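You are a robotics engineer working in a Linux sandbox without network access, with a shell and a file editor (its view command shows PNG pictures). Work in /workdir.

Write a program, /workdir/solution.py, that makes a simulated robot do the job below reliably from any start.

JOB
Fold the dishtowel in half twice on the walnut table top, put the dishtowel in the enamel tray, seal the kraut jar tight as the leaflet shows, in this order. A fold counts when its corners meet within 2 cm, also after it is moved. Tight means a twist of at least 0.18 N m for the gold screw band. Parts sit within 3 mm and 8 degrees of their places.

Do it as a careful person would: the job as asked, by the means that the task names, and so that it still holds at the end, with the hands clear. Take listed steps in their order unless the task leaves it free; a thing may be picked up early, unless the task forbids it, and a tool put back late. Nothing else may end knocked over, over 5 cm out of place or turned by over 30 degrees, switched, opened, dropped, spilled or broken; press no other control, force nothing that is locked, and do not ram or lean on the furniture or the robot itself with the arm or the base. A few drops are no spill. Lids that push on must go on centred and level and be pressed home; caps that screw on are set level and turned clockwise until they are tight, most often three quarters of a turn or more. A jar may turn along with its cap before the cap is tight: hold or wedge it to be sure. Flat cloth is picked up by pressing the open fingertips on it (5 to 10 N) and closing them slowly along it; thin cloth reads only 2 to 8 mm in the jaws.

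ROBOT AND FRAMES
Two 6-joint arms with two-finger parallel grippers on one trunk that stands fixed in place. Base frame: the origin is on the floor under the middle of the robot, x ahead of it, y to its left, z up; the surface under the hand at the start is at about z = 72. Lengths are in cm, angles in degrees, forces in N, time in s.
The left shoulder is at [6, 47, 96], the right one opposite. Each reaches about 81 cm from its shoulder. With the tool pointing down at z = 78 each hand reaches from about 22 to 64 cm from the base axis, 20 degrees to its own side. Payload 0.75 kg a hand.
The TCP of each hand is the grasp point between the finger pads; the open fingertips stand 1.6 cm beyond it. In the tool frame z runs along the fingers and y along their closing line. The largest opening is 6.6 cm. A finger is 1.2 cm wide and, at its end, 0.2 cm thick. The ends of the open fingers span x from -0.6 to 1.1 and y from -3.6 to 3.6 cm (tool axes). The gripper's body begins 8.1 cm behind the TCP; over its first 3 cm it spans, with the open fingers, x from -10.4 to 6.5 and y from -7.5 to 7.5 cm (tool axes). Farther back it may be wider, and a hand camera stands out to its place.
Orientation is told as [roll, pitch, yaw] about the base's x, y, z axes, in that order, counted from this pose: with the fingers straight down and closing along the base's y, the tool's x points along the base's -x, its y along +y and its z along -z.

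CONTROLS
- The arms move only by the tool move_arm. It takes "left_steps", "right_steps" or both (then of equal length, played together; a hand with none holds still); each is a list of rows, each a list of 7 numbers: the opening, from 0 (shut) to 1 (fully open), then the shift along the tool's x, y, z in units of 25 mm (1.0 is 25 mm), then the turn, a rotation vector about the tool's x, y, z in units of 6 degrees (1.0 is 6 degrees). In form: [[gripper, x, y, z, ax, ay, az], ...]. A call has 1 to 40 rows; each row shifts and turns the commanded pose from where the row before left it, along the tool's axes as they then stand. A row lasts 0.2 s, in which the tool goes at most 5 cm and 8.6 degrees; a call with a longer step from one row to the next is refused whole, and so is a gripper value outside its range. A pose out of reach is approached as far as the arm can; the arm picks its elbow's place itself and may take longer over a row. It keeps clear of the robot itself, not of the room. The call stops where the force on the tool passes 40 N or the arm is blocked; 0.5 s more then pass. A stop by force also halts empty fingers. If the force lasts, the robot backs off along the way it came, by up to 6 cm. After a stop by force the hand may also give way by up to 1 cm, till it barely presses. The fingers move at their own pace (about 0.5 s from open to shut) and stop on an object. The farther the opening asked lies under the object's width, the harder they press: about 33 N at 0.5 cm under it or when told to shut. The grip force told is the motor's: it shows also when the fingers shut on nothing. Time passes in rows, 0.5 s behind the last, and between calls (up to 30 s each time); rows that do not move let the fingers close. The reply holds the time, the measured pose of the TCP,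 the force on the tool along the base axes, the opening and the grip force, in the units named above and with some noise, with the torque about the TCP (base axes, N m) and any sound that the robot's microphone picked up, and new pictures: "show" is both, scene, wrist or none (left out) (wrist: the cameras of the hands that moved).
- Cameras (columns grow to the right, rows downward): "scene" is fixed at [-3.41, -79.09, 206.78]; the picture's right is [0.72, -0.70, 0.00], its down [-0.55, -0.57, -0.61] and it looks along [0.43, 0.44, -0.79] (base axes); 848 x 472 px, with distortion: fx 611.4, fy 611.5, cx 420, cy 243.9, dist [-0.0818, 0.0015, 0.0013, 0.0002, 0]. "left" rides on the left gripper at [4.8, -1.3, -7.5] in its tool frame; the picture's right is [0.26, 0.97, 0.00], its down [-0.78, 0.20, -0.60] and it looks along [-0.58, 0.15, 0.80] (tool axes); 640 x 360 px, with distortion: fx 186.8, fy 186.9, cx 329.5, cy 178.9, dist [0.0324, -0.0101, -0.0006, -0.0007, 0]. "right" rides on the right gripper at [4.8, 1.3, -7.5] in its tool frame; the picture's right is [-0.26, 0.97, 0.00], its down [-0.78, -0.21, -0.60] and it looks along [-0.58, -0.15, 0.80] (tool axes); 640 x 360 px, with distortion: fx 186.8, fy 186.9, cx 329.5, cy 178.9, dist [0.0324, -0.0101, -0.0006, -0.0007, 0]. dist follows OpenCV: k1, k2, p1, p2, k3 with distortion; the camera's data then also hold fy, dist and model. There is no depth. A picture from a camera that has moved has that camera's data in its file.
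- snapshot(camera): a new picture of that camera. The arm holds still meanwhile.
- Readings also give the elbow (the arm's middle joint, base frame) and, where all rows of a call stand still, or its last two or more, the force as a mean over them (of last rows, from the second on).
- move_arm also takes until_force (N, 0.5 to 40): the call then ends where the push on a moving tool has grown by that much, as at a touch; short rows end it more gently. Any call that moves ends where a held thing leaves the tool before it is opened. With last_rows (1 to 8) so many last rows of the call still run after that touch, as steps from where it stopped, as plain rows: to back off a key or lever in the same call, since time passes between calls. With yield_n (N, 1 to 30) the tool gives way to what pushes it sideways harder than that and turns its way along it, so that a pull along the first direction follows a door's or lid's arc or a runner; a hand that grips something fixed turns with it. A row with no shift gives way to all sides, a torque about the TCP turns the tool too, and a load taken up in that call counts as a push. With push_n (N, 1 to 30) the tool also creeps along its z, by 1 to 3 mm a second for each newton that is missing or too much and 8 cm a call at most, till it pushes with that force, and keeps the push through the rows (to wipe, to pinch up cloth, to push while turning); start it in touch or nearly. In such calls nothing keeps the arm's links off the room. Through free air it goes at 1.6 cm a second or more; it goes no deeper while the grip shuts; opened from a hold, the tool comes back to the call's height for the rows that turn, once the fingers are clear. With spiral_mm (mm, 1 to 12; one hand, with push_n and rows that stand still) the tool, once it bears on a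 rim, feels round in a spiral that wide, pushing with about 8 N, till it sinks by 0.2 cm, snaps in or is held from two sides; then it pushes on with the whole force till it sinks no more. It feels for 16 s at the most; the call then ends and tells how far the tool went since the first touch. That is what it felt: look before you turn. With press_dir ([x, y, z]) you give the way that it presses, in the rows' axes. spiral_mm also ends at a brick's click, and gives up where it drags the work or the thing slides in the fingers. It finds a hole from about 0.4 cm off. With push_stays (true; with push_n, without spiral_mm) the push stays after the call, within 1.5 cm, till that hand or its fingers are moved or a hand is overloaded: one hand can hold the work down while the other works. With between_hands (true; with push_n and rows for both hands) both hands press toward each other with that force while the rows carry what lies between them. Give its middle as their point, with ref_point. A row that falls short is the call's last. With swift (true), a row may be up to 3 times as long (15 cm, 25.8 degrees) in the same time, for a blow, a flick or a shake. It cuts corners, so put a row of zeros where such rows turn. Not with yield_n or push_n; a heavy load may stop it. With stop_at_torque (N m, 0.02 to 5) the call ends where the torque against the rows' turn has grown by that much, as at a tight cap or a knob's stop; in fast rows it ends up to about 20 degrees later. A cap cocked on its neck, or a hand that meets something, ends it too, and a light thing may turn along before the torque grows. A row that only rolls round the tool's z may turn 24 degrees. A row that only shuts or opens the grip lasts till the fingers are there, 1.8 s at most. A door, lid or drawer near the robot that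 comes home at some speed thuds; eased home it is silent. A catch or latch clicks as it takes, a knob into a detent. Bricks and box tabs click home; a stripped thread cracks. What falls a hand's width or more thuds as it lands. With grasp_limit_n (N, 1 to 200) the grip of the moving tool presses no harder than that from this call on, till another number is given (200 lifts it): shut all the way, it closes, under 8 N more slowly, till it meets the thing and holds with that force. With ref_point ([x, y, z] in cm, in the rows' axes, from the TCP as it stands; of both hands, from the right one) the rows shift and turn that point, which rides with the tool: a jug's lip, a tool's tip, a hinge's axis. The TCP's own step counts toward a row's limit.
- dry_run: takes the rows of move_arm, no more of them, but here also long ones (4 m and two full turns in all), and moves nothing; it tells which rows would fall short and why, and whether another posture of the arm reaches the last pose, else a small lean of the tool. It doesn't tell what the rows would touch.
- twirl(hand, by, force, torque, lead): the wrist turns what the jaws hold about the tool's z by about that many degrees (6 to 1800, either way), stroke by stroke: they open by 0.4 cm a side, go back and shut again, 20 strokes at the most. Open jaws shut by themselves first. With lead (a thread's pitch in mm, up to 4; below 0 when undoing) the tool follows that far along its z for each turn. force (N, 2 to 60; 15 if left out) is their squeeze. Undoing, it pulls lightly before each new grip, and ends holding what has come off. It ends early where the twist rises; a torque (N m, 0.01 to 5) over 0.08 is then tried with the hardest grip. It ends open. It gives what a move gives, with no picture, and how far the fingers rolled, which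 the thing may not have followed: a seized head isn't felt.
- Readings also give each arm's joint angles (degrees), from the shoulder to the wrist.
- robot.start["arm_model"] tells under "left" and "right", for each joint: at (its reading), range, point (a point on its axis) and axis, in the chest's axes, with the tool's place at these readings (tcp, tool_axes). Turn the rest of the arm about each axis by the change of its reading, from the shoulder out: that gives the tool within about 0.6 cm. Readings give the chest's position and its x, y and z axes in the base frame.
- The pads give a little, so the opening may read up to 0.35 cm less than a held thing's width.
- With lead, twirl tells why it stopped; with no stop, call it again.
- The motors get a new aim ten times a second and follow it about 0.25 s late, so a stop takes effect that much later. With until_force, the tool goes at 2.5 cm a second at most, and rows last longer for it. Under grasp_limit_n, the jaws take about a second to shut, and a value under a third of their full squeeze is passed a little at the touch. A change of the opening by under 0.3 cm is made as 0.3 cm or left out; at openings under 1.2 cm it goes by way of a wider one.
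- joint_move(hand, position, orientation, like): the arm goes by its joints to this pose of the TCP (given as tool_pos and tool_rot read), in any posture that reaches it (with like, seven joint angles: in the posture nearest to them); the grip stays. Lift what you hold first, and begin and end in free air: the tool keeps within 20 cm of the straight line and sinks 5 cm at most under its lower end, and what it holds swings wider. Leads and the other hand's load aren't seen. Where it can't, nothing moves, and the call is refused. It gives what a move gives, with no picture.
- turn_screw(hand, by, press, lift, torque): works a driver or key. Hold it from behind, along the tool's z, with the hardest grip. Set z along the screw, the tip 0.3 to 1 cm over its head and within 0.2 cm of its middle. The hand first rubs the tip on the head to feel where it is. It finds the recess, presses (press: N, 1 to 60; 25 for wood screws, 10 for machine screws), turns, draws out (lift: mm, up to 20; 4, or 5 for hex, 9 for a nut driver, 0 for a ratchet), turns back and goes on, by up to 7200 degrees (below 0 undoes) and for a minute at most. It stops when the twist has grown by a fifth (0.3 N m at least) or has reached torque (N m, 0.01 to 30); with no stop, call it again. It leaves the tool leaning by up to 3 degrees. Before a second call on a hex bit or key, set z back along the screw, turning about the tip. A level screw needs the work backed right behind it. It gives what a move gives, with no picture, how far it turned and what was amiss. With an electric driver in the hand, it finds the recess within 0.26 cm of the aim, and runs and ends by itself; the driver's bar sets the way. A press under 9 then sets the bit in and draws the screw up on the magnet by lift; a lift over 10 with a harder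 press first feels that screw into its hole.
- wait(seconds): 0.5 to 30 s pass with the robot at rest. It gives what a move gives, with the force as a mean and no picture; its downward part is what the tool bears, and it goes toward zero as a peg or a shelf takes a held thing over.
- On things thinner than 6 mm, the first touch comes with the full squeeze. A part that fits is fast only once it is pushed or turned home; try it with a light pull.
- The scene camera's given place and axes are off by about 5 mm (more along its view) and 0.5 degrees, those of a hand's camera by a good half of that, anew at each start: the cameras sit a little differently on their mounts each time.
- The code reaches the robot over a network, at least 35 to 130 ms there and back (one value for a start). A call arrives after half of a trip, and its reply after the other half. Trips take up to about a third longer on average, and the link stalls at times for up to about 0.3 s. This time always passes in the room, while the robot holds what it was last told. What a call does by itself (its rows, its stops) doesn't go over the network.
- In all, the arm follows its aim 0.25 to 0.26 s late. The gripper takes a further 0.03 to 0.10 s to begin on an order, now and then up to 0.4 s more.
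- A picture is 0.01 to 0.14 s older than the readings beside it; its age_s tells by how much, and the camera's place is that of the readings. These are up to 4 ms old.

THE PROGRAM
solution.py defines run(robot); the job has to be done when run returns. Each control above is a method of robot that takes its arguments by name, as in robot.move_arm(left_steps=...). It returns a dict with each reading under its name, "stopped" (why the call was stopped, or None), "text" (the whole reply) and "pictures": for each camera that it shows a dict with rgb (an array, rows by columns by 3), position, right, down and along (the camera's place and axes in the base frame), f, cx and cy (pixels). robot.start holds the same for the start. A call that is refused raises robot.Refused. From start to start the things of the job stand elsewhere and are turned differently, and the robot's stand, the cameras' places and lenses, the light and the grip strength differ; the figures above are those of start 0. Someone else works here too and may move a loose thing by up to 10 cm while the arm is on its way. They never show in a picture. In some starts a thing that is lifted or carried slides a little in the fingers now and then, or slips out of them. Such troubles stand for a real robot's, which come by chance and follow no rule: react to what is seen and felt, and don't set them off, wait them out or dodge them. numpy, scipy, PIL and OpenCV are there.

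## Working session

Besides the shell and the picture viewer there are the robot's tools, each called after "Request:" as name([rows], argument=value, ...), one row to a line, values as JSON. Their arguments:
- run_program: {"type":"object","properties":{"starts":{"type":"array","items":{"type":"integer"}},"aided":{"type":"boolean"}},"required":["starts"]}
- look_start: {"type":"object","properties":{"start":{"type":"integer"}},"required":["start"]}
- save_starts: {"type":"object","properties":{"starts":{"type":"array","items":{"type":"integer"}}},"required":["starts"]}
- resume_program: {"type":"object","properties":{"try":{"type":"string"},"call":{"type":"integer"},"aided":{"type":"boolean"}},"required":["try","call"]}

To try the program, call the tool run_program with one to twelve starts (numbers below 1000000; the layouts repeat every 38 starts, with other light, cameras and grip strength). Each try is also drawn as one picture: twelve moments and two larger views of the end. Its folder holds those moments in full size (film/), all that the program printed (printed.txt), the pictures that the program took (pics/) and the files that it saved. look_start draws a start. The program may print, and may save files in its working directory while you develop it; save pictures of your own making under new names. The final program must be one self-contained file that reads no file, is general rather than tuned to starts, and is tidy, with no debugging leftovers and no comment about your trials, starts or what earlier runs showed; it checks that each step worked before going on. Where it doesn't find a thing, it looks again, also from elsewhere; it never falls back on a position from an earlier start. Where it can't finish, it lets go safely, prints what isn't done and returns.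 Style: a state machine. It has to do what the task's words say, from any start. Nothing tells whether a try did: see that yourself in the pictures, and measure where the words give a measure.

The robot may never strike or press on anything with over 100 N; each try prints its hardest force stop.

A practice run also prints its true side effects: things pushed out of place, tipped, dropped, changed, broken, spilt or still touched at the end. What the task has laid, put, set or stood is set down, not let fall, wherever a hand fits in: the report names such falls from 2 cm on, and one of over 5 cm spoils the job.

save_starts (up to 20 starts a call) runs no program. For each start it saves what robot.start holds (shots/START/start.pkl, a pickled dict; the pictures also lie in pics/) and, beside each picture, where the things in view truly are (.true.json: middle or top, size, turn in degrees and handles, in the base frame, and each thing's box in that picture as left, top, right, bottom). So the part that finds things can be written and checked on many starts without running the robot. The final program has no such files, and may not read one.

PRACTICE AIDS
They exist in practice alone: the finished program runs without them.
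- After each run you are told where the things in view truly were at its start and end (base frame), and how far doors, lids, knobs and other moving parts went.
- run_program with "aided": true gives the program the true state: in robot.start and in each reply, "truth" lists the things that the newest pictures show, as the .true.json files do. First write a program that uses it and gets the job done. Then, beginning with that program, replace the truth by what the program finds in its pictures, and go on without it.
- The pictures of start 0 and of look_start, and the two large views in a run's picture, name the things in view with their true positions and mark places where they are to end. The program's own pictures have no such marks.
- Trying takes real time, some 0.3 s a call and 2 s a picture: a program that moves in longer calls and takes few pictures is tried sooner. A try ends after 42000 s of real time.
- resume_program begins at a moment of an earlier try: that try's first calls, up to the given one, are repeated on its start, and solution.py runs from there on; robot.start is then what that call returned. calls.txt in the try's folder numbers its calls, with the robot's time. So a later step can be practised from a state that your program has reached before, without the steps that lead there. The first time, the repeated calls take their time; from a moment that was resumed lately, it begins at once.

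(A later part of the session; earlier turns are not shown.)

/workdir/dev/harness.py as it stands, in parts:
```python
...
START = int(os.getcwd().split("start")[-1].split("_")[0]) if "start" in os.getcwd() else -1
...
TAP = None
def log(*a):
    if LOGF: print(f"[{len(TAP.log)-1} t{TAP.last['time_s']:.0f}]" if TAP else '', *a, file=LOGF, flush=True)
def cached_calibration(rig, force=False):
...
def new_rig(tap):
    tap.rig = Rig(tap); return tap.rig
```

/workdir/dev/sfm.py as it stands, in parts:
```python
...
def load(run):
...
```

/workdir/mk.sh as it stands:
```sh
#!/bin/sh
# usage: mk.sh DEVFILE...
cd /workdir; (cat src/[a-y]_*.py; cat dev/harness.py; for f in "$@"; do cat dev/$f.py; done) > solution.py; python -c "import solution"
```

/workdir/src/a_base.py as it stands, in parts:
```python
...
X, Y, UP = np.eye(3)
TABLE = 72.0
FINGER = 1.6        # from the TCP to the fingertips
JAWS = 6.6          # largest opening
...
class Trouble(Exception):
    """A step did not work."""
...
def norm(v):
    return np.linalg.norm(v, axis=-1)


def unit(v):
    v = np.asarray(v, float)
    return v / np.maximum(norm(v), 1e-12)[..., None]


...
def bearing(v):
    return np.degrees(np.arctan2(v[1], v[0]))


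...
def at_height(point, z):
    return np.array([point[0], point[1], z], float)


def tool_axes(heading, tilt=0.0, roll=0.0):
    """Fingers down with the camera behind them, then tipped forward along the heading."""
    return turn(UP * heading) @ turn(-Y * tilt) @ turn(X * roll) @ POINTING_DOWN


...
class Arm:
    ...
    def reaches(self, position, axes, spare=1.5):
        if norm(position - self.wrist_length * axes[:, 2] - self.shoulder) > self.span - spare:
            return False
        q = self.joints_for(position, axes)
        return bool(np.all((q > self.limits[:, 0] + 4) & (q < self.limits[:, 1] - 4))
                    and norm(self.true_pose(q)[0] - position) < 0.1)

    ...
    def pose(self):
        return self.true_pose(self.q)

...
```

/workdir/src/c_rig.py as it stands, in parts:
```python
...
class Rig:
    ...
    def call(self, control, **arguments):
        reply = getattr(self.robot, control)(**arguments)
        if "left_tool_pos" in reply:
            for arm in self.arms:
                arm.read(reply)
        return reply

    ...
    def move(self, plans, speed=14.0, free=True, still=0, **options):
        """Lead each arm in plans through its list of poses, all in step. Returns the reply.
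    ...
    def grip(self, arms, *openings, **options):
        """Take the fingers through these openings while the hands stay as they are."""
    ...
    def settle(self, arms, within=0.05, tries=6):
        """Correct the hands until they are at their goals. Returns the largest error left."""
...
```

View /workdir/v/a.png

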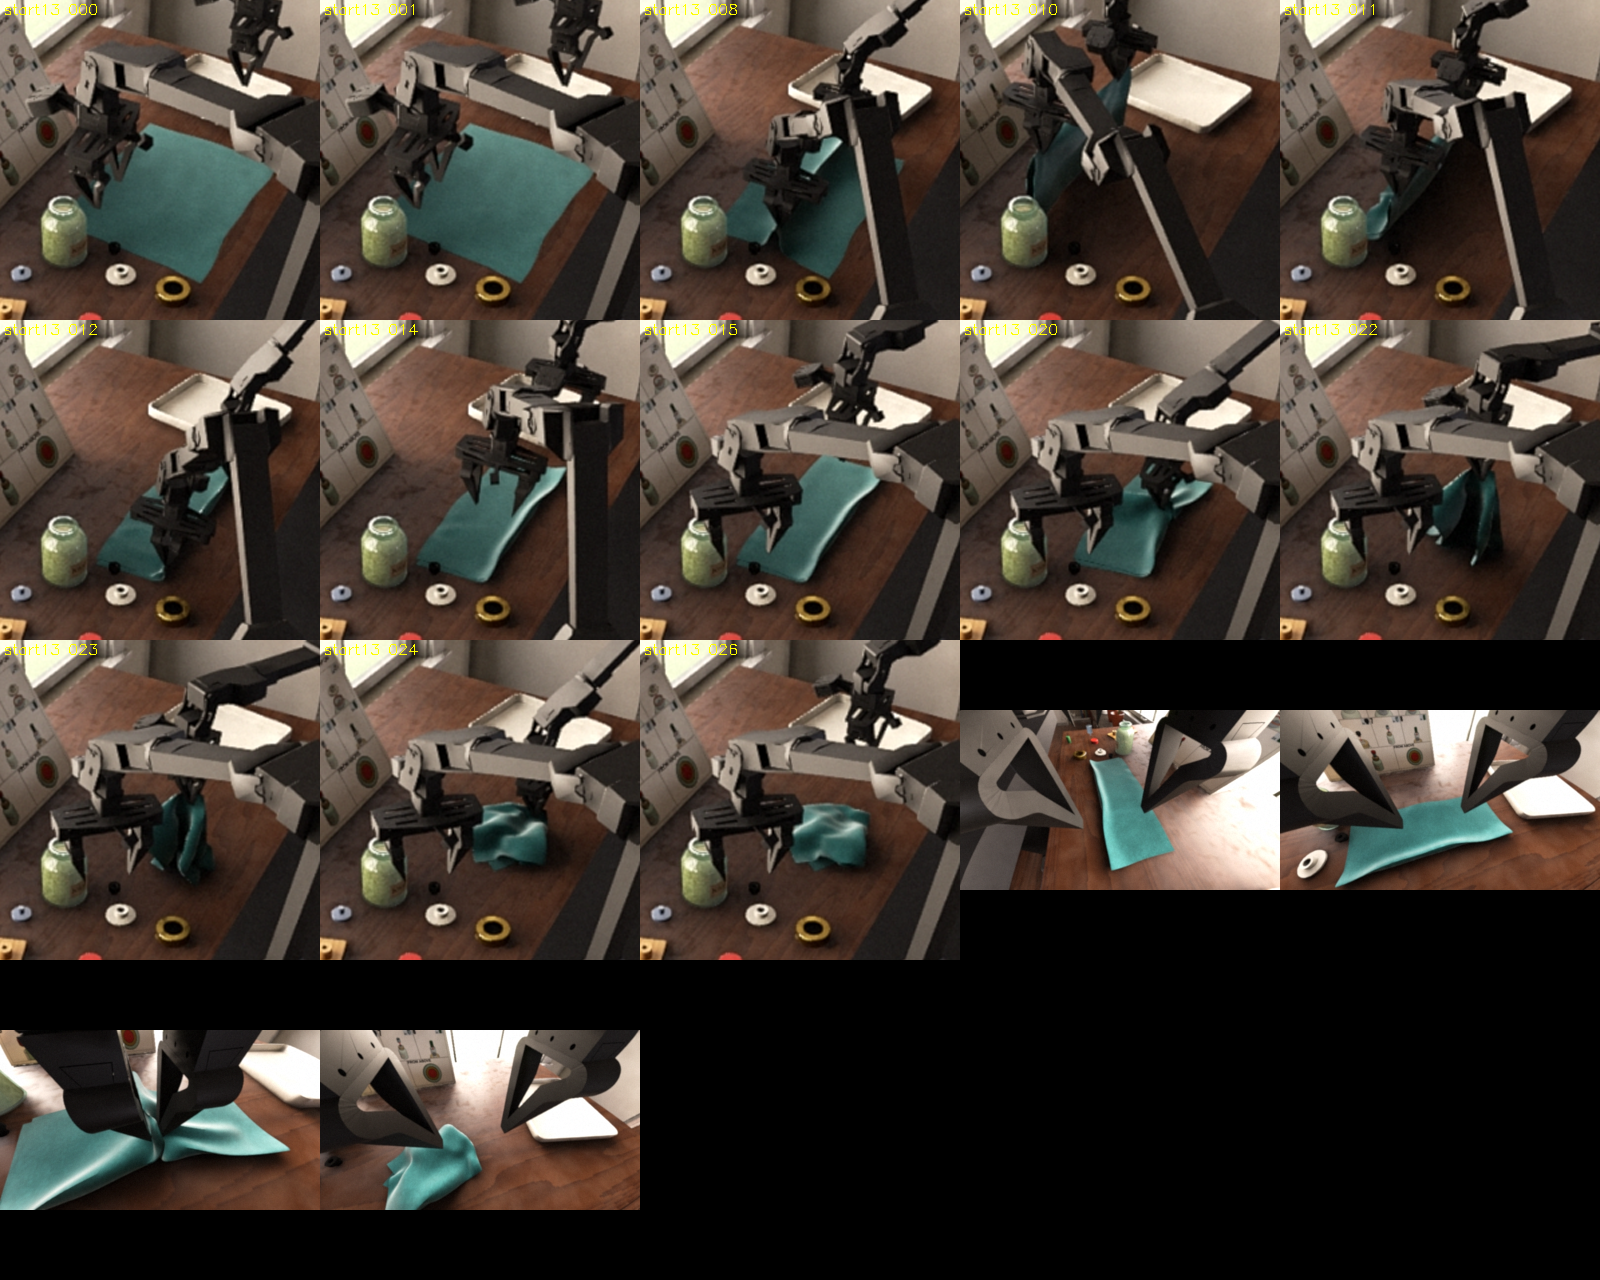

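```bash
cd /workdir && python - <<'E'
import json,glob
T={}
for f in sorted(glob.glob('shots/13/pics/*.true.json')):
    j=json.load(open(f)); 
    for t in (j if isinstance(j,list) else j.get('things',j)): T[t['name']]=t
for n,t in T.items(): print({k:v for k,v in t.items() if k!='box'})
E
cat ov2.py | head -30; python ov2.py | cut -c1-200 | head -40
```

```text
{'name': 'dishtowel', 'centre': [41.0, -5.1, 72.1], 'corners': [[25.7, 15.8, 72.1], [25.8, -24.4, 72.1], [55.5, -25.4, 72.1], [55.4, 14.9, 72.1]], 'top_z': 72.2, 'own_corners': [[25.7, 15.8, 72.1], [25.8, -24.4, 72.1], [55.5, -25.4, 72.1], [55.4, 14.9, 72.1]], 'lies_open': 1.0}
{'name': 'walnut table top', 'top': [54.0, -3.0, 72.0], 'size': [119.0, 69.0], 'yaw': -90.0}
{'name': 'kraut jar', 'centre': [50.3, 21.0, 77.7], 'size': [8.2, 8.2, 11.5], 'yaw': -96.0, 'tilt': 0, 'foot_top_z': [72.0, 83.5]}
{'name': 'stoneware pickle weight', 'centre': [53.9, 29.7, 73.0], 'size': [3.6, 3.6, 2.0], 'yaw': -98.0, 'tilt': 0, 'foot_top_z': [72.0, 74.0]}
{'name': 'orange jar gasket', 'centre': [62.3, 44.4, 74.4], 'size': [5.1, 5.1, 0.4], 'yaw': -69.0, 'tilt': 0, 'foot_top_z': [74.2, 74.6]}
{'name': 'white airlock lid', 'centre': [38.5, 21.5, 73.0], 'size': [5.1, 5.1, 2.0], 'yaw': -90.0, 'tilt': 0, 'foot_top_z': [72.0, 74.0]}
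{'name': 'black rubber bung', 'centre': [42.5, 16.4, 72.9], 'size': [2.2, 2.2, 1.9], 'yaw': 11.0, 'tilt': 0, 'foot_top_z': [72.0, 73.9]}
{'name': 'clear airlock chamber', 'centre': [36.3, 45.3, 74.5], 'size': [3.2, 3.2, 5.1], 'yaw': -61.0, 'tilt': 0, 'foot_top_z': [72.0, 77.1]}
{'name': 'green airlock bell', 'centre': [23.6, 38.3, 73.5], 'size': [1.9, 1.9, 3.1], 'yaw': -63.0, 'tilt': 0, 'foot_top_z': [72.0, 75.1]}
{'name': 'gold screw band', 'centre': [28.8, 21.1, 72.9], 'size': [5.8, 5.8, 1.9], 'yaw': -162.0, 'tilt': 0, 'foot_top_z': [72.0, 73.9]}
{'name': 'red airlock cap', 'centre': [37.4, 34.6, 72.8], 'size': [3.8, 3.8, 1.6], 'yaw': -117.0, 'tilt': 0, 'foot_top_z': [72.0, 73.6]}
{'name': 'airlock parts board', 'centre': [56.7, 42.3, 73.5], 'size': [8.0, 19.0, 3.0], 'yaw': -69.0, 'tilt': 0, 'foot_top_z': [72.0, 75.0]}
import json,cv2,numpy as np,pickle
short={'kraut jar':'jar','stoneware pickle weight':'wt','orange jar gasket':'gsk','white airlock lid':'lid','black rubber bung':'bung','clear airlock chamber':'cham','green airlock bell':'bell','gold screw band':'band','red airlock cap':'cap','airlock parts board':'board','enamel tray':'tray','dishtowel':'towel','walnut table top':'table'}
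for s in range(38):
    T={}
    for c in ['scene','left','right']:
        for t in json.load(open(f'shots/{s}/pics/000_{c}.true.json'))['things']:
            T[t['name']]=t
    o=f'{s:2d} '
    for n,k in short.items():
        t=T.get(n)
        if t is None: o+=f'{k}:- '; continue
        c=t.get('centre',t.get('top'))
        o+=f"{k}:{c[0]:.0f},{c[1]:.0f}"+(f"/{t['yaw']:.0f}" if k in('tray','board') else '')+(f"(T{t['tilt']})" if t.get('tilt') else '')+' '
    for n in T:
        if n not in short: o+=' ['+n+']'
    d=pickle.load(open(f'shots/{s}/start.pkl','rb'))
    p=d['pictures']['scene']
    print(o, 'cam',np.round(p['position']).astype(int),int(p['f']),int(d['pictures']['left']['f']),d['pictures']['left']['rgb'].shape[:2],p['rgb'].shape[:2])
 0 jar:68,20 wt:48,36 gsk:68,37 lid:51,23 bung:50,29 cham:40,34 bell:58,23 band:54,51 cap:42,32 board:- tray:62,-42/-114 towel:51,-5 table:64,-3  cam [ -3 -79 207] 611 186 (360, 640) (472, 848)
 1 jar:65,22 wt:49,18 gsk:73,34 lid:42,35 bung:60,30(T180) cham:35,14(T91) bell:53,38 band:37,20 cap:34,31 board:67,35/-105 tray:59,-41/-93 towel:51,-5 table:64,-3  cam [ -8 132 210] 611 186 (360, 640
 2 jar:62,20 wt:37,21 gsk:62,35 lid:35,28 bung:45,16 cham:62,42 bell:40,38 band:46,24 cap:30,18 board:57,38/-114 tray:51,-46/-73 towel:44,-9 table:59,-8  cam [-15 -73 209] 611 186 (360, 640) (472, 848
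 3 jar:51,30 wt:62,26 gsk:58,46 lid:38,31 bung:66,44 cham:52,52 bell:70,31 band:34,47 cap:29,31 board:52,46/-96 tray:51,-34/-96 towel:46,-0 table:59,2  cam [  0 101 118] 533 186 (360, 640) (472, 848)
 4 jar:57,26 wt:52,34 gsk:55,44 lid:46,31 bung:62,48 cham:26,32 bell:67,26 band:35,26 cap:35,41 board:49,45/-103 tray:53,-38/-89 towel:46,-0 table:59,2  cam [ 11 103 198] 561 186 (360, 640) (472, 848)
 5 jar:53,33 wt:45,55 gsk:56,43 lid:66,47 bung:52,49 cham:38,27 bell:72,31 band:29,36 cap:41,24 board:50,43/-90 tray:- towel:44,-0 table:59,2  [kraut jar leaflet] cam [  2  91 148] 497 186 (360, 640) 
 6 jar:60,21 wt:38,21 gsk:56,38 lid:49,20 bung:45,29 cham:33,28 bell:51,46 band:32,36 cap:64,34 board:50,38/-87 tray:44,-44/-79 towel:47,-6 table:59,-3  cam [ 17  16 201] 484 186 (360, 640) (472, 848)
 7 jar:49,30 wt:69,40 gsk:56,45 lid:39,27 bung:53,36(T90) cham:31,43 bell:27,33 band:28,26 cap:68,30 board:50,44/-78 tray:50,-39/-117 towel:43,0 table:59,2  cam [ 30 -98 150] 515 186 (360, 640) (472, 
 8 jar:62,20 wt:46,12 gsk:56,33 lid:43,21 bung:63,38 cham:51,22 bell:37,28 band:31,17 cap:29,34 board:50,34/-105 tray:54,-47/-83 towel:49,-11 table:59,-8  cam [   9 -105  136] 580 186 (360, 640) (472,
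 9 jar:59,26 wt:54,55 gsk:57,43 lid:69,42 bung:37,18(T1) cham:40,32 bell:34,32 band:36,50 cap:48,28 board:51,43/-89 tray:54,-39/-70 towel:46,-0 table:59,2  cam [ -3  90 150] 510 186 (360, 640) (472, 8
10 jar:44,17 wt:54,22 gsk:60,33 lid:27,32 bung:59,40 cham:40,26 bell:62,45 band:31,18 cap:36,36 board:54,33/-89 tray:50,-49/-66 towel:46,-10 table:59,-8  cam [ -5  82 135] 533 186 (360, 640) (472, 848
11 jar:50,23 wt:34,35 gsk:59,39 lid:30,25 bung:33,16(T65) cham:44,18(T90) bell:61,24 band:36,44 cap:37,21 board:54,42/-124 tray:53,-42/-64 towel:41,-5 table:54,-3  [kraut jar leaflet] cam [  6 -65 184
12 jar:49,31 wt:30,57 gsk:52,44 lid:38,32 bung:61,50 cham:45,57 bell:29,32 band:30,41 cap:27,49 board:46,45/-97 tray:45,-34/-120 towel:41,5 table:54,7  [kraut jar leaflet] cam [-20  90 132] 541 186 (3
13 jar:50,21 wt:54,30 gsk:62,44 lid:38,22 bung:42,16 cham:36,45 bell:24,38 band:29,21 cap:37,35 board:57,42/-69 tray:- towel:41,-5 table:54,-3  cam [ -6 114 170] 600 186 (360, 640) (472, 848)
14 jar:50,29 wt:68,34 gsk:56,43 lid:61,32 bung:63,40 cham:26,30 bell:37,34 band:56,56 cap:38,24 board:50,43/-90 tray:54,-38/-117 towel:47,-2 table:59,2  cam [  2 -49 181] 566 186 (360, 640) (472, 848)
15 jar:58,15 wt:68,18 gsk:66,31 lid:47,14 bung:43,19 cham:45,40(T180) bell:42,42 band:33,18 cap:40,29 board:- tray:- towel:51,-10 table:64,-8  cam [ 17 100 194] 582 186 (360, 640) (472, 848)
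16 jar:55,28 wt:75,44 gsk:56,47 lid:42,28 bung:46,35 cham:28,33 bell:38,38 band:32,25 cap:33,41 board:50,46/-85 tray:- towel:49,-1 table:59,2  cam [ -6  99 192] 570 186 (360, 640) (472, 848)
17 jar:57,26 wt:45,34 gsk:51,48 lid:46,24 bung:61,36 cham:38,34 bell:31,40 band:36,25 cap:27,32 board:45,46/-68 tray:- towel:48,0 table:59,2  [kraut jar leaflet] cam [ -3 101 191] 571 186 (360, 640) (
18 jar:60,36 wt:65,59 gsk:60,47 lid:50,36 bung:32,42 cham:53,46(T20) bell:38,46 band:39,36 cap:72,32 board:54,47/-94 tray:61,-35/-111 towel:53,4 table:64,7  cam [ -2  93 212] 566 186 (360, 640) (472, 
19 jar:56,26 wt:27,31 gsk:56,43 lid:47,31 bung:40,50 cham:32,22 bell:55,56 band:36,30 cap:37,38 board:50,43/-89 tray:45,-38/-113 towel:46,-0 table:59,2  [kraut jar leaflet] cam [ -7 -54 177] 542 186 (
20 jar:59,31 wt:45,38 gsk:56,52 lid:46,31 bung:66,49 cham:48,54 bell:53,42 band:32,39 cap:34,50 board:51,51/-81 tray:46,-32/-106 towel:46,5 table:59,7  cam [ -7  90 202] 543 186 (360, 640) (472, 848)
21 jar:57,20 wt:48,18 gsk:52,34 lid:35,23 bung:26,34 cham:35,45 bell:73,36 band:26,22 cap:36,49 board:46,35/-95 tray:48,-38/-94 towel:37,-5 table:54,-3  [kraut jar leaflet] cam [  4 -77 179] 580 186 (
22 jar:65,26 wt:38,32 gsk:70,42 lid:52,25 bung:44,13(T1) cham:44,34 bell:40,41 band:40,24 cap:47,34 board:- tray:46,-42/-101 towel:51,-5 table:64,-3  cam [ 17  67 179] 442 186 (360, 640) (472, 848)
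23 jar:59,28 wt:33,30 gsk:67,43 lid:41,26 bung:26,24 cham:35,37 bell:40,34 band:46,56 cap:28,37 board:61,44/-98 tray:47,-37/-83 towel:43,-0 table:59,2  [kraut jar leaflet] cam [-63 100 223] 611 186 (3
24 jar:57,29 wt:37,36 gsk:66,44 lid:48,32 bung:47,52 cham:68,28 bell:56,56 band:44,45 cap:42,26 board:60,43/-84 tray:- towel:51,-0 table:64,2  cam [-34 118 213] 611 186 (360, 640) (472, 848)
25 jar:57,26 wt:38,36 gsk:66,44 lid:39,25 bung:55,35 cham:38,44 bell:63,34 band:29,27 cap:45,38 board:60,45/-95 tray:54,-38/-100 towel:43,-1 table:59,2  cam [ 13  77 170] 445 186 (360, 640) (472, 848)
26 jar:52,22 wt:41,22 gsk:57,34 lid:30,15 bung:35,12 cham:53,12 bell:28,23 band:32,38 cap:45,46 board:51,34/-89 tray:53,-46/-88 towel:46,-10 table:59,-8  cam [-14 -86 209] 611 186 (360, 640) (472, 848
27 jar:61,22 wt:75,30 gsk:56,33 lid:38,43 bung:37,32 cham:56,12 bell:45,44 band:45,19 cap:31,22 board:50,33/-90 tray:56,-48/-69 towel:46,-10 table:59,-8  cam [ -3  69 214] 543 186 (360, 640) (472, 848
28 jar:65,25 wt:34,39 gsk:62,38 lid:51,50 bung:51,24 cham:52,19 bell:56,27 band:33,29 cap:38,20 board:- tray:62,-43/-120 towel:51,-5 table:64,-3  cam [ 15  65 175] 439 186 (360, 640) (472, 848)
29 jar:57,34 wt:63,44 gsk:48,48 lid:39,31 bung:42,22(T1) cham:34,18(T90) bell:64,53 band:27,52 cap:56,47 board:42,48/-91 tray:51,-31/-100 towel:41,5 table:54,7  [kraut jar leaflet] cam [  5 101 202] 5
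30 jar:53,25 wt:35,42 gsk:56,45 lid:71,38 bung:30,40 cham:41,22 bell:46,24 band:32,28 cap:40,29 board:51,47/-117 tray:42,-37/-108 towel:46,-0 table:59,2  cam [ 18 -91 164] 524 186 (360, 640) (472, 848
31 jar:49,20 wt:42,33 gsk:62,44 lid:38,20 bung:56,46 cham:29,43 bell:59,14 band:28,27 cap:27,40 board:- tray:50,-42/-109 towel:47,-5 table:54,-3  cam [ 29  98 149] 480 186 (360, 640) (472, 848)
32 jar:60,20 wt:36,31 gsk:56,33 lid:49,16 bung:52,9 cham:26,20 bell:32,12 band:30,28 cap:56,44 board:50,33/-90 tray:54,-48/-115 towel:46,-10 table:59,-8  cam [   0 -103  130] 596 186 (360, 640) (472, 
33 jar:55,26 wt:65,31 gsk:59,46 lid:25,30 bung:65,39 cham:54,35 bell:40,41 band:65,22 cap:44,25 board:53,46/-91 tray:59,-36/-113 towel:50,-1 table:59,2  cam [  6 -48 185] 595 186 (360, 640) (472, 848)
34 jar:60,23 wt:35,28 gsk:62,33 lid:50,20 bung:45,33(T65) cham:69,23 bell:40,41 band:41,16 cap:70,40 board:56,33/-90 tray:- towel:51,-10 table:64,-8  cam [-19 100 232] 611 186 (360, 640) (472, 848)
35 jar:54,16 wt:45,39 gsk:56,31 lid:44,18 bung:62,31 cham:35,31 bell:32,13 band:31,21 cap:60,45 board:50,31/-87 tray:42,-46/-80 towel:42,-11 table:59,-8  cam [  22 -118  196] 611 186 (360, 640) (472, 
36 jar:58,26 wt:29,38 gsk:56,43 lid:46,31 bung:56,36 cham:46,50 bell:38,26 band:30,28 cap:72,36 board:50,43/-90 tray:55,-40/-87 towel:42,-1 table:59,2  [kraut jar leaflet] cam [ -30 -106  224] 611 186
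37 jar:60,36 wt:71,50 gsk:57,48 lid:49,31 bung:43,24 cham:38,45 bell:49,57 band:29,33 cap:37,29 board:51,48/-88 tray:54,-29/-83 towel:46,5 table:59,7  cam [-28  85 194] 604 186 (360, 640) (472, 848)
```

```bash
cd /workdir && cat > dev/cl.py <<'E'
def corners(): return np.array(TAP.T['dishtowel']['own_corners'])
def cl(tag,rig,arms=None): log(tag,' '.join(f"{a.name[0]}{a.pose[0].round(1).tolist()} w{a.width} Fz{a.force[2]:.0f}" for a in arms or rig.arms),'|',corners().tolist(),TAP.T['dishtowel']['top_z'])
def tip_pose(tip,axes):
    low=max(-0.6*-axes[2,0],1.1*-axes[2,0])
    return tip+UP*low-FINGER*axes[:,2],axes
def lean(arm,tips,heading):
    for t in range(0,50,5):
        A=tool_axes(heading,t)
        if all(arm.reaches(*tip_pose(p,A)) for p in tips): log('lean',arm.name,t); return A
    raise Trouble('no reach')
def pinch(rig,jobs,w0=6.,F=9,base=.2,n=4,show='both',lift=3.,hover=6):
    """jobs: arm -> (point, axes)"""
    way=lambda a,lift=0.,push=0.,w=None:(*tip_pose(at_height(jobs[a][0],TABLE+base+lift),jobs[a][1]),w,-UP*push)
    rig.move({a:[way(a,max(hover,min(a.goal[0][2]-TABLE-2,12)),0,w0),way(a,min(hover,3.))] for a in jobs},still=1)
    rig.settle(list(jobs),.2,2)
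    rig.move({a:[way(a),way(a,0,F)] for a in jobs},speed=5,free=False,still=1); cl('press',rig,jobs)
    rig.grip(list(jobs),*np.linspace(w0,0,n+1)[1:],0); 
    rig.move({a:[way(a),way(a,lift)] for a in jobs},speed=6,free=False,show=show); cl('lift',rig,jobs)
    return min(a.width for a in jobs)>.1
def release(rig,arms,w=3.,up=14):
    rig.grip(arms,w/2,w)
    rig.move({a:[(a.goal[0]+UP*3,a.goal[1]),(a.goal[0]+UP*up,a.goal[1],JAWS)] for a in arms},speed=10,show='both')
def spread():
    C=corners(); return np.round([norm((C[i]-C[j])[:2]) for i in range(4) for j in range(i)],1)
def lay_path(p,d,h,last=.8): return [at_height(p+d*x,TABLE+z) for x,z in [(-h-4.5,h+2.5),(-h-3.5,h+.5),(-h+1,h-3),(-2,3),(0,last)]]
def lay(rig,ends,d,h,last=.8,show='scene'):
    """ends: arm -> (final tip xy, axes); d: direction of drag; h: hanging length"""
    go=lambda i,j,**k: rig.move({a:[tip_pose(t,R) for t in lay_path(p,d,h,last)[i:j]] for a,(p,R) in ends.items()},**k)
    rig.move({a:[(at_height(a.goal[0],TABLE+FINGER+h+2.5),a.goal[1])] for a in ends},speed=10)
    go(0,1,speed=10,still=2,show=show); cl('high',rig,ends)
    go(1,3,speed=8,show=show)
    go(3,5,speed=8,show=show); cl('laid',rig,ends)
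def frame():
    C=corners(); C=C[np.argsort(-C[:,1])]; l=C[:2][np.argsort(C[:2,0])]; r=C[2:][np.argsort(C[2:,0])]
    v=unit((l-r).mean(0)*[1,1,0]); return l,r,np.cross(v,UP),v
def fold1(rig,w0=6.,F=9,inset=5):
    L,R=rig.arms; l,r,u,v=frame(); hd=bearing(u); H={L:hd-90,R:hd+90}
    M={L:l.mean(0)-v*inset,R:r.mean(0)+v*inset}; h=14.9-w0/2; c=(M[L]+M[R])/2
    shift=u*(max(30,c[0]-14)-c[0])
    A={a:lean(a,[at_height(M[a],TABLE),at_height(M[a],TABLE+h+2.5)]+lay_path(M[a]+shift,-u,h),H[a]) for a in M}
    if not pinch(rig,{a:(M[a],A[a]) for a in M},w0,F,show='scene'): return
    lay(rig,{a:(M[a]+shift,A[a]) for a in M},-u,h)
    release(rig,rig.arms); cl('end1',rig); log(spread())
    return c+shift
E
cat > dev/x4.py <<'E'
def experiment(tap):
    rig=new_rig(tap); cached_calibration(rig); L,R=rig.arms; rig.call('snapshot',camera='scene')
    kind,F={3:('A',10),14:('A',20),4:('B',12),5:('B',12),6:('B',8),8:('C',12),10:('C',12),13:('C',8)}[START]; w0=6.5
    if fold1(rig) is None: return
    l,r,u,v=frame(); c=(l+r).mean(0)/2; crease=c-u*14.3; p=crease+u*7; h=20.1-w0/2; end=p-v*14
    A=lean(R,[at_height(p,TABLE),at_height(p,TABLE+h+2.5)]+lay_path(end,-v,h),bearing(u))
    rig.move({L:[(np.array([35,38,97.]),tool_axes(-45))],R:[(at_height(p,90),A)]},show='both')
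    at=lambda x,z,w=None:(*tip_pose(at_height(crease+u*x,TABLE+z),A),w)
    if kind!='A':
        if not pinch(rig,{R:(crease+u*2.5,A)},w0,F,base=.4,lift=2): return
        rig.move({R:[at(2.5,.8)]},speed=5,free=False)
    if kind=='B':
        rig.grip([R],2,4,w0); rig.move({R:[at(2.5,6)]},speed=8,show='both')
    if kind=='C':
        rig.grip([R],1.5,2.5); rig.move({R:[at(7,.9)]},speed=4,show='both',free=False)
        rig.grip([R],1.2,0,0); rig.move({R:[at(7,3)]},speed=6,show='both',free=False); cl('lift',rig,[R])
    elif not pinch(rig,{R:(p,A)},w0,F if kind=='A' else 6,base=.4): return
    lay(rig,{R:(end,A)},-v,h,1.2)
    release(rig,[R]); cl('end2',rig); log(spread())
E
./mk.sh cl x4
```

```text
(no output)
```

Request:
run_program(starts=[3,4,5,6,8,10,13,14], aided=true)

```text
start 3: the program ran to its end; ended at 58 s after 26 calls; force stops 0; side effects: none; picture: runs/015_start3/film.png
truly, at the start (base frame, cm): dishtowel middle [45.9, -0.1, 72.1], its own corners [[30.7, 20.8, 72.1], [30.7, -19.4, 72.1], [60.5, -20.4, 72.1], [60.4, 19.9, 72.1]], 100% lying open; walnut table top top [59.0, 2.0, 72.0], turned -90.0 degrees; enamel tray top [50.7, -34.0, 72.4], turned -96.0 degrees; kraut jar middle [51.0, 30.5, 77.7], turned 166.0 degrees; stoneware pickle weight middle [61.9, 26.5, 73.0], turned 3.0 degrees; orange jar gasket middle [57.7, 45.5, 74.4], turned -96.0 degrees; white airlock lid middle [37.8, 30.6, 73.0], turned 128.0 degrees; black rubber bung middle [65.6, 43.7, 72.9], turned 84.0 degrees; clear airlock chamber middle [51.9, 51.9, 74.5], turned 129.0 degrees; green airlock bell middle [69.7, 31.0, 73.5], turned -70.0 degrees; gold screw band middle [33.9, 46.8, 72.9], turned -153.0 degrees; red airlock cap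 middle [29.0, 31.0, 72.8], turned -39.0 degrees; airlock parts board middle [51.7, 46.2, 73.5], turned -96.0 degrees; enamel tray middle [50.7, -34.0, 73.2], turned -96.0 degrees
truly, at the end (base frame, cm): dishtowel middle [35.1, -4.4, 73.2], its own corners [[31.6, 8.3, 72.1], [34.6, -2.8, 72.1], [42.5, 4.1, 72.1], [40.6, 4.3, 72.2]], 28% lying open; walnut table top top [59.0, 2.0, 72.0], turned -90.0 degrees; enamel tray top [50.7, -34.0, 72.4], turned -96.0 degrees; kraut jar middle [51.0, 30.5, 77.7], turned 166.0 degrees; stoneware pickle weight middle [61.9, 26.5, 73.0], turned 3.0 degrees; orange jar gasket middle [57.7, 45.5, 74.4], turned -96.0 degrees; white airlock lid middle [37.8, 30.6, 73.0], turned 128.0 degrees; black rubber bung middle [65.6, 43.7, 72.9], turned 84.0 degrees; clear airlock chamber middle [51.9, 51.9, 74.5], turned 129.0 degrees; green airlock bell middle [69.7, 31.0, 73.5], turned -70.0 degrees; gold screw band middle [33.9, 46.8, 72.9], turned -153.0 degrees; red airlock cap middle [29.0, 31.0, 72.8], turned -39.0 degrees; enamel tray middle [50.7, -34.0, 73.2], turned -96.0 degrees; airlock parts board middle [51.7, 46.2, 73.5], turned -96.0 degrees

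start 4: the program ran to its end; ended at 74 s after 32 calls; force stops 0; side effects: none; picture: runs/015_start4/film.png
truly, at the start (base frame, cm): dishtowel middle [45.9, -0.1, 72.1], its own corners [[30.7, 20.8, 72.1], [30.7, -19.4, 72.1], [60.5, -20.4, 72.1], [60.4, 19.9, 72.1]], 100% lying open; walnut table top top [59.0, 2.0, 72.0], turned -90.0 degrees; enamel tray top [53.2, -38.2, 72.4], turned -89.0 degrees; kraut jar middle [56.6, 25.5, 77.7], turned -81.0 degrees; stoneware pickle weight middle [52.5, 33.8, 73.0], turned -3.0 degrees; orange jar gasket middle [54.8, 43.5, 74.4], turned -103.0 degrees; white airlock lid middle [45.5, 31.3, 73.0], turned -146.0 degrees; black rubber bung middle [62.1, 48.4, 72.9], turned -80.0 degrees; clear airlock chamber middle [25.9, 31.7, 74.5], turned 35.0 degrees; green airlock bell middle [66.7, 26.1, 73.5], turned 24.0 degrees; gold screw band middle [35.3, 25.6, 72.9], turned -27.0 degrees; red airlock cap middle [34.6, 40.8, 72.8], turned 49.0 degrees; airlock parts board middle [49.0, 44.8, 73.5], turned -103.0 degrees
truly, at the end (base frame, cm): dishtowel middle [36.5, -7.5, 72.6], its own corners [[41.0, 4.2, 72.1], [41.1, 3.0, 72.1], [44.0, 1.9, 72.1], [41.2, 2.4, 72.5]], 29% lying open; walnut table top top [59.0, 2.0, 72.0], turned -90.0 degrees; enamel tray top [53.2, -38.2, 72.4], turned -89.0 degrees; kraut jar middle [56.6, 25.5, 77.7], turned -81.0 degrees; stoneware pickle weight middle [52.5, 33.8, 73.0], turned -3.0 degrees; orange jar gasket middle [54.8, 43.5, 74.4], turned -103.0 degrees; white airlock lid middle [45.5, 31.3, 73.0], turned -146.0 degrees; black rubber bung middle [62.1, 48.4, 72.9], turned -80.0 degrees; clear airlock chamber middle [25.9, 31.7, 74.5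], turned 35.0 degrees; green airlock bell middle [66.7, 26.1, 73.5], turned 24.0 degrees; gold screw band middle [35.3, 25.6, 72.9], turned -27.0 degrees; red airlock cap middle [34.6, 40.8, 72.8], turned 49.0 degrees; airlock parts board middle [49.0, 44.8, 73.5], turned -103.0 degrees; enamel tray middle [53.2, -38.2, 73.2], turned -89.0 degrees; kraut jar leaflet middle [78.2, -3.0, 85.3], turned -98.0 degrees

start 5: the program ran to its end; ended at 66 s after 32 calls; force stops 0; side effects: none; picture: runs/015_start5/film.png
truly, at the start (base frame, cm): dishtowel middle [44.2, -0.2, 72.1], its own corners [[28.0, 20.0, 72.1], [29.8, -20.1, 72.1], [59.5, -19.8, 72.1], [57.7, 20.4, 72.1]], 100% lying open; walnut table top top [59.0, 2.0, 72.0], turned -90.0 degrees; kraut jar middle [52.9, 33.0, 77.7], turned -90.0 degrees; stoneware pickle weight middle [45.3, 54.7, 73.0], turned -55.0 degrees; orange jar gasket middle [56.5, 43.0, 74.4], turned -90.0 degrees; white airlock lid middle [66.5, 47.4, 73.0], turned -114.0 degrees; black rubber bung middle [51.9, 49.0, 72.9], turned -23.0 degrees; clear airlock chamber middle [37.5, 26.7, 74.5], turned 41.0 degrees; green airlock bell middle [72.1, 30.7, 73.5], turned 37.0 degrees; gold screw band middle [28.6, 36.0, 72.9], turned 167.0 degrees; red airlock cap middle [40.9, 24.5, 72.8], turned 122.0 degrees; airlock parts board middle [50.5, 43.0, 73.5], turned -90.0 degrees; kraut jar leaflet middle [75.6, -0.2, 85.3], turned -83.0 degrees
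truly, at the end (base frame, cm): dishtowel middle [36.3, -6.9, 72.6], its own corners [[40.5, 5.0, 72.1], [42.0, 3.2, 72.2], [43.4, 2.7, 72.1], [41.7, 2.3, 72.7]], 29% lying open; walnut table top top [59.0, 2.0, 72.0], turned -90.0 degrees; enamel tray top [56.0, -38.0, 72.4], turned -95.0 degrees; kraut jar middle [52.9, 33.0, 77.7], turned -90.0 degrees; stoneware pickle weight middle [45.3, 54.7, 73.0], turned -55.0 degrees; orange jar gasket middle [56.5, 43.0, 74.4], turned -90.0 degrees; white airlock lid middle [66.5, 47.4, 73.0], turned -114.0 degrees; black rubber bung middle [51.9, 49.0, 72.9], turned -23.0 degrees; clear airlock chamber middle [37.5, 26.7, 74.5], turned 41.0 degrees; green airlock bell middle [72.1, 30.7, 73.5], turned 37.0 degrees; gold screw band middle [28.6, 36.0, 72.9], turned 167.0 degrees; red airlock cap middle [40.9, 24.5, 72.8], turned 122.0 degrees; airlock parts board middle [50.5, 43.0, 73.5], turned -90.0 degrees; enamel tray middle [56.0, -38.0, 73.2], turned -95.0 degrees; kraut jar leaflet middle [75.6, -0.2, 85.3], turned -83.0 degrees

start 6: the program ran to its end; ended at 49 s after 20 calls; force stops 0; side effects: none; picture: runs/015_start6/film.png
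truly, at the start (base frame, cm): dishtowel middle [46.9, -5.9, 72.1], its own corners [[30.7, 14.3, 72.1], [32.5, -25.8, 72.1], [62.2, -25.6, 72.1], [60.4, 14.6, 72.1]], 100% lying open; walnut table top top [59.0, -3.0, 72.0], turned -90.0 degrees; enamel tray top [43.9, -43.5, 72.4], turned -79.0 degrees; kraut jar middle [60.3, 21.4, 77.7], turned -77.0 degrees; stoneware pickle weight middle [38.5, 21.3, 73.0], turned -180.0 degrees; orange jar gasket middle [56.0, 38.3, 74.4], turned -87.0 degrees; white airlock lid middle [49.0, 20.5, 73.0], turned -34.0 degrees; black rubber bung middle [44.9, 28.9, 72.9], turned 150.0 degrees; clear airlock chamber middle [33.4, 28.0, 74.5], turned -162.0 degrees; green airlock bell middle [51.1, 46.0, 73.5], turned 124.0 degrees; gold screw band middle [31.7, 35.8, 72.9], turned 151.0 degrees; red airlock cap middle [64.4, 34.2, 72.8], turned 137.0 degrees; airlock parts board middle [50.0, 38.0, 73.5], turned -87.0 degrees
truly, at the end (base frame, cm): dishtowel middle [38.4, -6.2, 72.2], its own corners [[43.4, 15.1, 72.1], [45.6, -24.8, 72.1], [46.0, -26.3, 72.1], [45.2, 13.5, 72.1]], 55% lying open; walnut table top top [59.0, -3.0, 72.0], turned -90.0 degrees; enamel tray top [43.9, -43.5, 72.4], turned -79.0 degrees; kraut jar middle [60.3, 21.4, 77.7], turned -77.0 degrees; stoneware pickle weight middle [38.5, 21.3, 73.0], turned -180.0 degrees; orange jar gasket middle [56.0, 38.3, 74.4], turned -87.0 degrees; white airlock lid middle [49.0, 20.5, 73.0], turned -34.0 degrees; black rubber bung middle [44.9, 28.9, 72.9], turned 150.0 degrees; clear airlock chamber middle [33.4, 28.0, 74.5], turned -162.0 degrees; green airlock bell middle [51.1, 46.0, 73.5], turned 124.0 degrees; gold screw band middle [31.7,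 35.8, 72.9], turned 151.0 degrees; red airlock cap middle [64.4, 34.2, 72.8], turned 137.0 degrees; airlock parts board middle [50.0, 38.0, 73.5], turned -87.0 degrees; enamel tray middle [43.9, -43.5, 73.2], turned -79.0 degrees

start 8: the program ran to its end; ended at 77 s after 30 calls; force stops 0; side effects: none; picture: runs/015_start8/film.png
truly, at the start (base frame, cm): dishtowel middle [49.3, -11.0, 72.1], its own corners [[34.2, 10.0, 72.1], [34.0, -30.2, 72.1], [63.7, -31.4, 72.1], [63.9, 8.9, 72.1]], 100% lying open; walnut table top top [59.0, -8.0, 72.0], turned -90.0 degrees; enamel tray top [54.5, -47.2, 72.4], turned -83.0 degrees; kraut jar middle [61.6, 20.3, 77.7], turned -163.0 degrees; stoneware pickle weight middle [46.2, 12.3, 73.0], turned 179.0 degrees; orange jar gasket middle [55.8, 32.6, 74.4], turned -105.0 degrees; white airlock lid middle [42.7, 21.4, 73.0], turned 8.0 degrees; black rubber bung middle [63.4, 37.8, 72.9], turned -95.0 degrees; clear airlock chamber middle [50.7, 22.5, 74.5], turned -55.0 degrees; green airlock bell middle [37.1, 28.3, 73.5], turned 4.0 degrees; gold screw band middle [31.1, 16.8, 72.9], turned 168.0 degrees; red airlock cap middle [28.7, 33.8, 72.8], turned 116.0 degrees; airlock parts board middle [50.0, 34.1, 73.5], turned -105.0 degrees
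truly, at the end (base frame, cm): dishtowel middle [40.1, -16.8, 72.9], its own corners [[43.8, -5.4, 72.1], [40.3, -9.9, 72.1], [38.8, -10.6, 72.3], [46.9, -6.6, 72.1]], 28% lying open; walnut table top top [59.0, -8.0, 72.0], turned -90.0 degrees; enamel tray top [54.5, -47.2, 72.4], turned -83.0 degrees; kraut jar middle [61.6, 20.3, 77.7], turned -163.0 degrees; stoneware pickle weight middle [46.2, 12.3, 73.0], turned 179.0 degrees; orange jar gasket middle [55.8, 32.6, 74.4], turned -105.0 degrees; white airlock lid middle [42.7, 21.4, 73.0], turned 8.0 degrees; clear airlock chamber middle [50.7, 22.5, 74.5], turned -55.0 degrees; green airlock bell middle [37.1, 28.3, 73.5], turned 4.0 degrees; gold screw band middle [31.1, 16.8, 72.9], turned 168.0 degrees; red airlock cap middle [28.7, 33.8, 72.8], turned 116.0 degrees; airlock parts board middle [50.0, 34.1, 73.5], turned -105.0 degrees; enamel tray middle [54.5, -47.2, 73.2], turned -83.0 degrees; kraut jar leaflet middle [81.4, -7.8, 85.3], turned -87.0 degrees

start 10: the program ran to its end; ended at 71 s after 30 calls; force stops 0; side effects: none; picture: runs/015_start10/film.png
truly, at the start (base frame, cm): dishtowel middle [45.9, -10.1, 72.1], its own corners [[30.7, 10.8, 72.1], [30.7, -29.4, 72.1], [60.5, -30.4, 72.1], [60.4, 9.9, 72.1]], 100% lying open; walnut table top top [59.0, -8.0, 72.0], turned -90.0 degrees; enamel tray top [50.4, -49.0, 72.4], turned -66.0 degrees; kraut jar middle [44.1, 16.7, 77.7], turned -30.0 degrees; stoneware pickle weight middle [53.8, 22.5, 73.0], turned 139.0 degrees; orange jar gasket middle [59.9, 33.3, 74.4], turned -89.0 degrees; white airlock lid middle [26.7, 32.0, 73.0], turned 91.0 degrees; black rubber bung middle [58.6, 40.2, 72.9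], turned 90.0 degrees; clear airlock chamber middle [39.6, 26.2, 74.5], turned -128.0 degrees; green airlock bell middle [62.0, 44.8, 73.5], turned 84.0 degrees; gold screw band middle [31.3, 17.8, 72.9], turned 173.0 degrees; red airlock cap middle [35.8, 36.4, 72.8], turned -174.0 degrees; airlock parts board middle [53.9, 33.2, 73.5], turned -89.0 degrees
truly, at the end (base frame, cm): dishtowel middle [35.5, -14.3, 73.2], its own corners [[30.2, -0.1, 72.1], [37.7, -12.7, 72.1], [42.2, -5.5, 72.1], [41.0, -5.7, 72.3]], 29% lying open; walnut table top top [59.0, -8.0, 72.0], turned -90.0 degrees; enamel tray top [50.4, -49.0, 72.4], turned -66.0 degrees; kraut jar middle [44.1, 16.7, 77.7], turned -30.0 degrees; stoneware pickle weight middle [53.8, 22.5, 73.0], turned 139.0 degrees; orange jar gasket middle [59.9, 33.3, 74.4], turned -89.0 degrees; white airlock lid middle [26.7, 32.0, 73.0], turned 91.0 degrees; black rubber bung middle [58.6, 40.2, 72.9], turned 90.0 degrees; clear airlock chamber middle [39.6, 26.2, 74.5], turned -128.0 degrees; green airlock bell middle [62.0, 44.8, 73.5], turned 84.0 degrees; gold screw band middle [31.3, 17.8, 72.9], turned 173.0 degrees; red airlock cap middle [35.8, 36.4, 72.8], turned -174.0 degrees; airlock parts board middle [53.9, 33.2, 73.5], turned -89.0 degrees; enamel tray middle [50.4, -49.0, 73.2], turned -66.0 degrees

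start 13: the program ran to its end; ended at 42 s after 18 calls; force stops 0; side effects: none; picture: runs/015_start13/film.png
truly, at the start (base frame, cm): dishtowel middle [41.0, -5.1, 72.1], its own corners [[25.7, 15.8, 72.1], [25.8, -24.4, 72.1], [55.5, -25.4, 72.1], [55.4, 14.9, 72.1]], 100% lying open; walnut table top top [54.0, -3.0, 72.0], turned -90.0 degrees; kraut jar middle [50.3, 21.0, 77.7], turned -96.0 degrees; stoneware pickle weight middle [53.9, 29.7, 73.0], turned -98.0 degrees; orange jar gasket middle [62.3, 44.4, 74.4], turned -69.0 degrees; white airlock lid middle [38.5, 21.5, 73.0], turned -90.0 degrees; black rubber bung middle [42.5, 16.4, 72.9], turned 11.0 degrees; clear airlock chamber middle [36.3, 45.3, 74.5], turned -61.0 degrees; green airlock bell middle [23.6, 38.3, 73.5], turned -63.0 degrees; gold screw band middle [28.8, 21.1, 72.9], turned -162.0 degrees; red airlock cap middle [37.4, 34.6, 72.8], turned -117.0 degrees; airlock parts board middle [56.7, 42.3, 73.5], turned -69.0 degrees
truly, at the end (base frame, cm): dishtowel middle [35.3, -4.9, 72.3], its own corners [[41.7, 15.4, 73.2], [41.8, -23.9, 72.1], [42.4, -25.1, 72.3], [42.2, 14.6, 72.8]], 55% lying open; walnut table top top [54.0, -3.0, 72.0], turned -90.0 degrees; enamel tray top [46.4, -44.2, 72.4], turned -101.0 degrees; kraut jar middle [50.3, 21.0, 77.7], turned -96.0 degrees; stoneware pickle weight middle [53.9, 29.7, 73.0], turned -98.0 degrees; orange jar gasket middle [62.3, 44.4, 74.4], turned -69.0 degrees; white airlock lid middle [38.5, 21.5, 73.0], turned -90.0 degrees; black rubber bung middle [42.2, 16.5, 72.9], turned -20.0 degrees; clear airlock chamber middle [36.3, 45.3, 74.5], turned -61.0 degrees; green airlock bell middle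 [23.6, 38.3, 73.5], turned -63.0 degrees; gold screw band middle [28.8, 21.1, 72.9], turned -162.0 degrees; red airlock cap middle [37.4, 34.6, 72.8], turned -117.0 degrees; airlock parts board middle [56.7, 42.3, 73.5], turned -69.0 degrees; enamel tray middle [46.4, -44.2, 73.2], turned -101.0 degrees

start 14: the program ran to its end; ended at 61 s after 26 calls; force stops 0; side effects: none; picture: runs/015_start14/film.png
truly, at the start (base frame, cm): dishtowel middle [47.4, -1.5, 72.1], its own corners [[32.1, 19.4, 72.1], [32.1, -20.8, 72.1], [61.8, -21.8, 72.1], [61.8, 18.4, 72.1]], 100% lying open; walnut table top top [59.0, 2.0, 72.0], turned -90.0 degrees; enamel tray top [54.0, -38.2, 72.4], turned -117.0 degrees; kraut jar middle [50.1, 29.1, 77.7], turned -71.0 degrees; stoneware pickle weight middle [67.7, 33.8, 73.0], turned -110.0 degrees; orange jar gasket middle [56.5, 43.0, 74.4], turned -90.0 degrees; white airlock lid middle [60.8, 32.5, 73.0], turned 98.0 degrees; black rubber bung middle [62.9, 40.4, 72.9], turned -159.0 degrees; clear airlock chamber middle [26.3, 29.6, 74.5], turned 118.0 degrees; green airlock bell middle [36.7, 33.7, 73.5], turned 156.0 degrees; gold screw band middle [55.5, 55.7, 72.9], turned -122.0 degrees; red airlock cap middle [37.7, 24.5, 72.8], turned -49.0 degrees; airlock parts board middle [50.5, 43.0, 73.5], turned -90.0 degrees
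truly, at the end (base frame, cm): dishtowel middle [36.9, -7.4, 73.0], its own corners [[39.6, 4.8, 72.1], [41.9, 2.9, 72.1], [41.0, 0.1, 72.1], [41.5, 2.8, 72.3]], 26% lying open; walnut table top top [59.0, 2.0, 72.0], turned -90.0 degrees; enamel tray top [54.0, -38.2, 72.4], turned -117.0 degrees; kraut jar middle [50.1, 29.1, 77.7], turned -71.0 degrees; stoneware pickle weight middle [67.7, 33.8, 73.0], turned -110.0 degrees; orange jar gasket middle [56.5, 43.0, 74.4], turned -90.0 degrees; white airlock lid middle [60.8, 32.5, 73.0], turned 98.0 degrees; black rubber bung middle [62.9, 40.4, 72.9], turned -159.0 degrees; clear airlock chamber middle [26.3, 29.6, 74.5], turned 118.0 degrees; green airlock bell middle [36.7, 33.7, 73.5], turned 156.0 degrees; gold screw band middle [55.5, 55.7, 72.9], turned -122.0 degrees; red airlock cap middle [37.7, 24.5, 72.8], turned -49.0 degrees; airlock parts board middle [50.5, 43.0, 73.5], turned -90.0 degrees; enamel tray middle [54.0, -38.2, 73.2], turned -117.0 degrees
```

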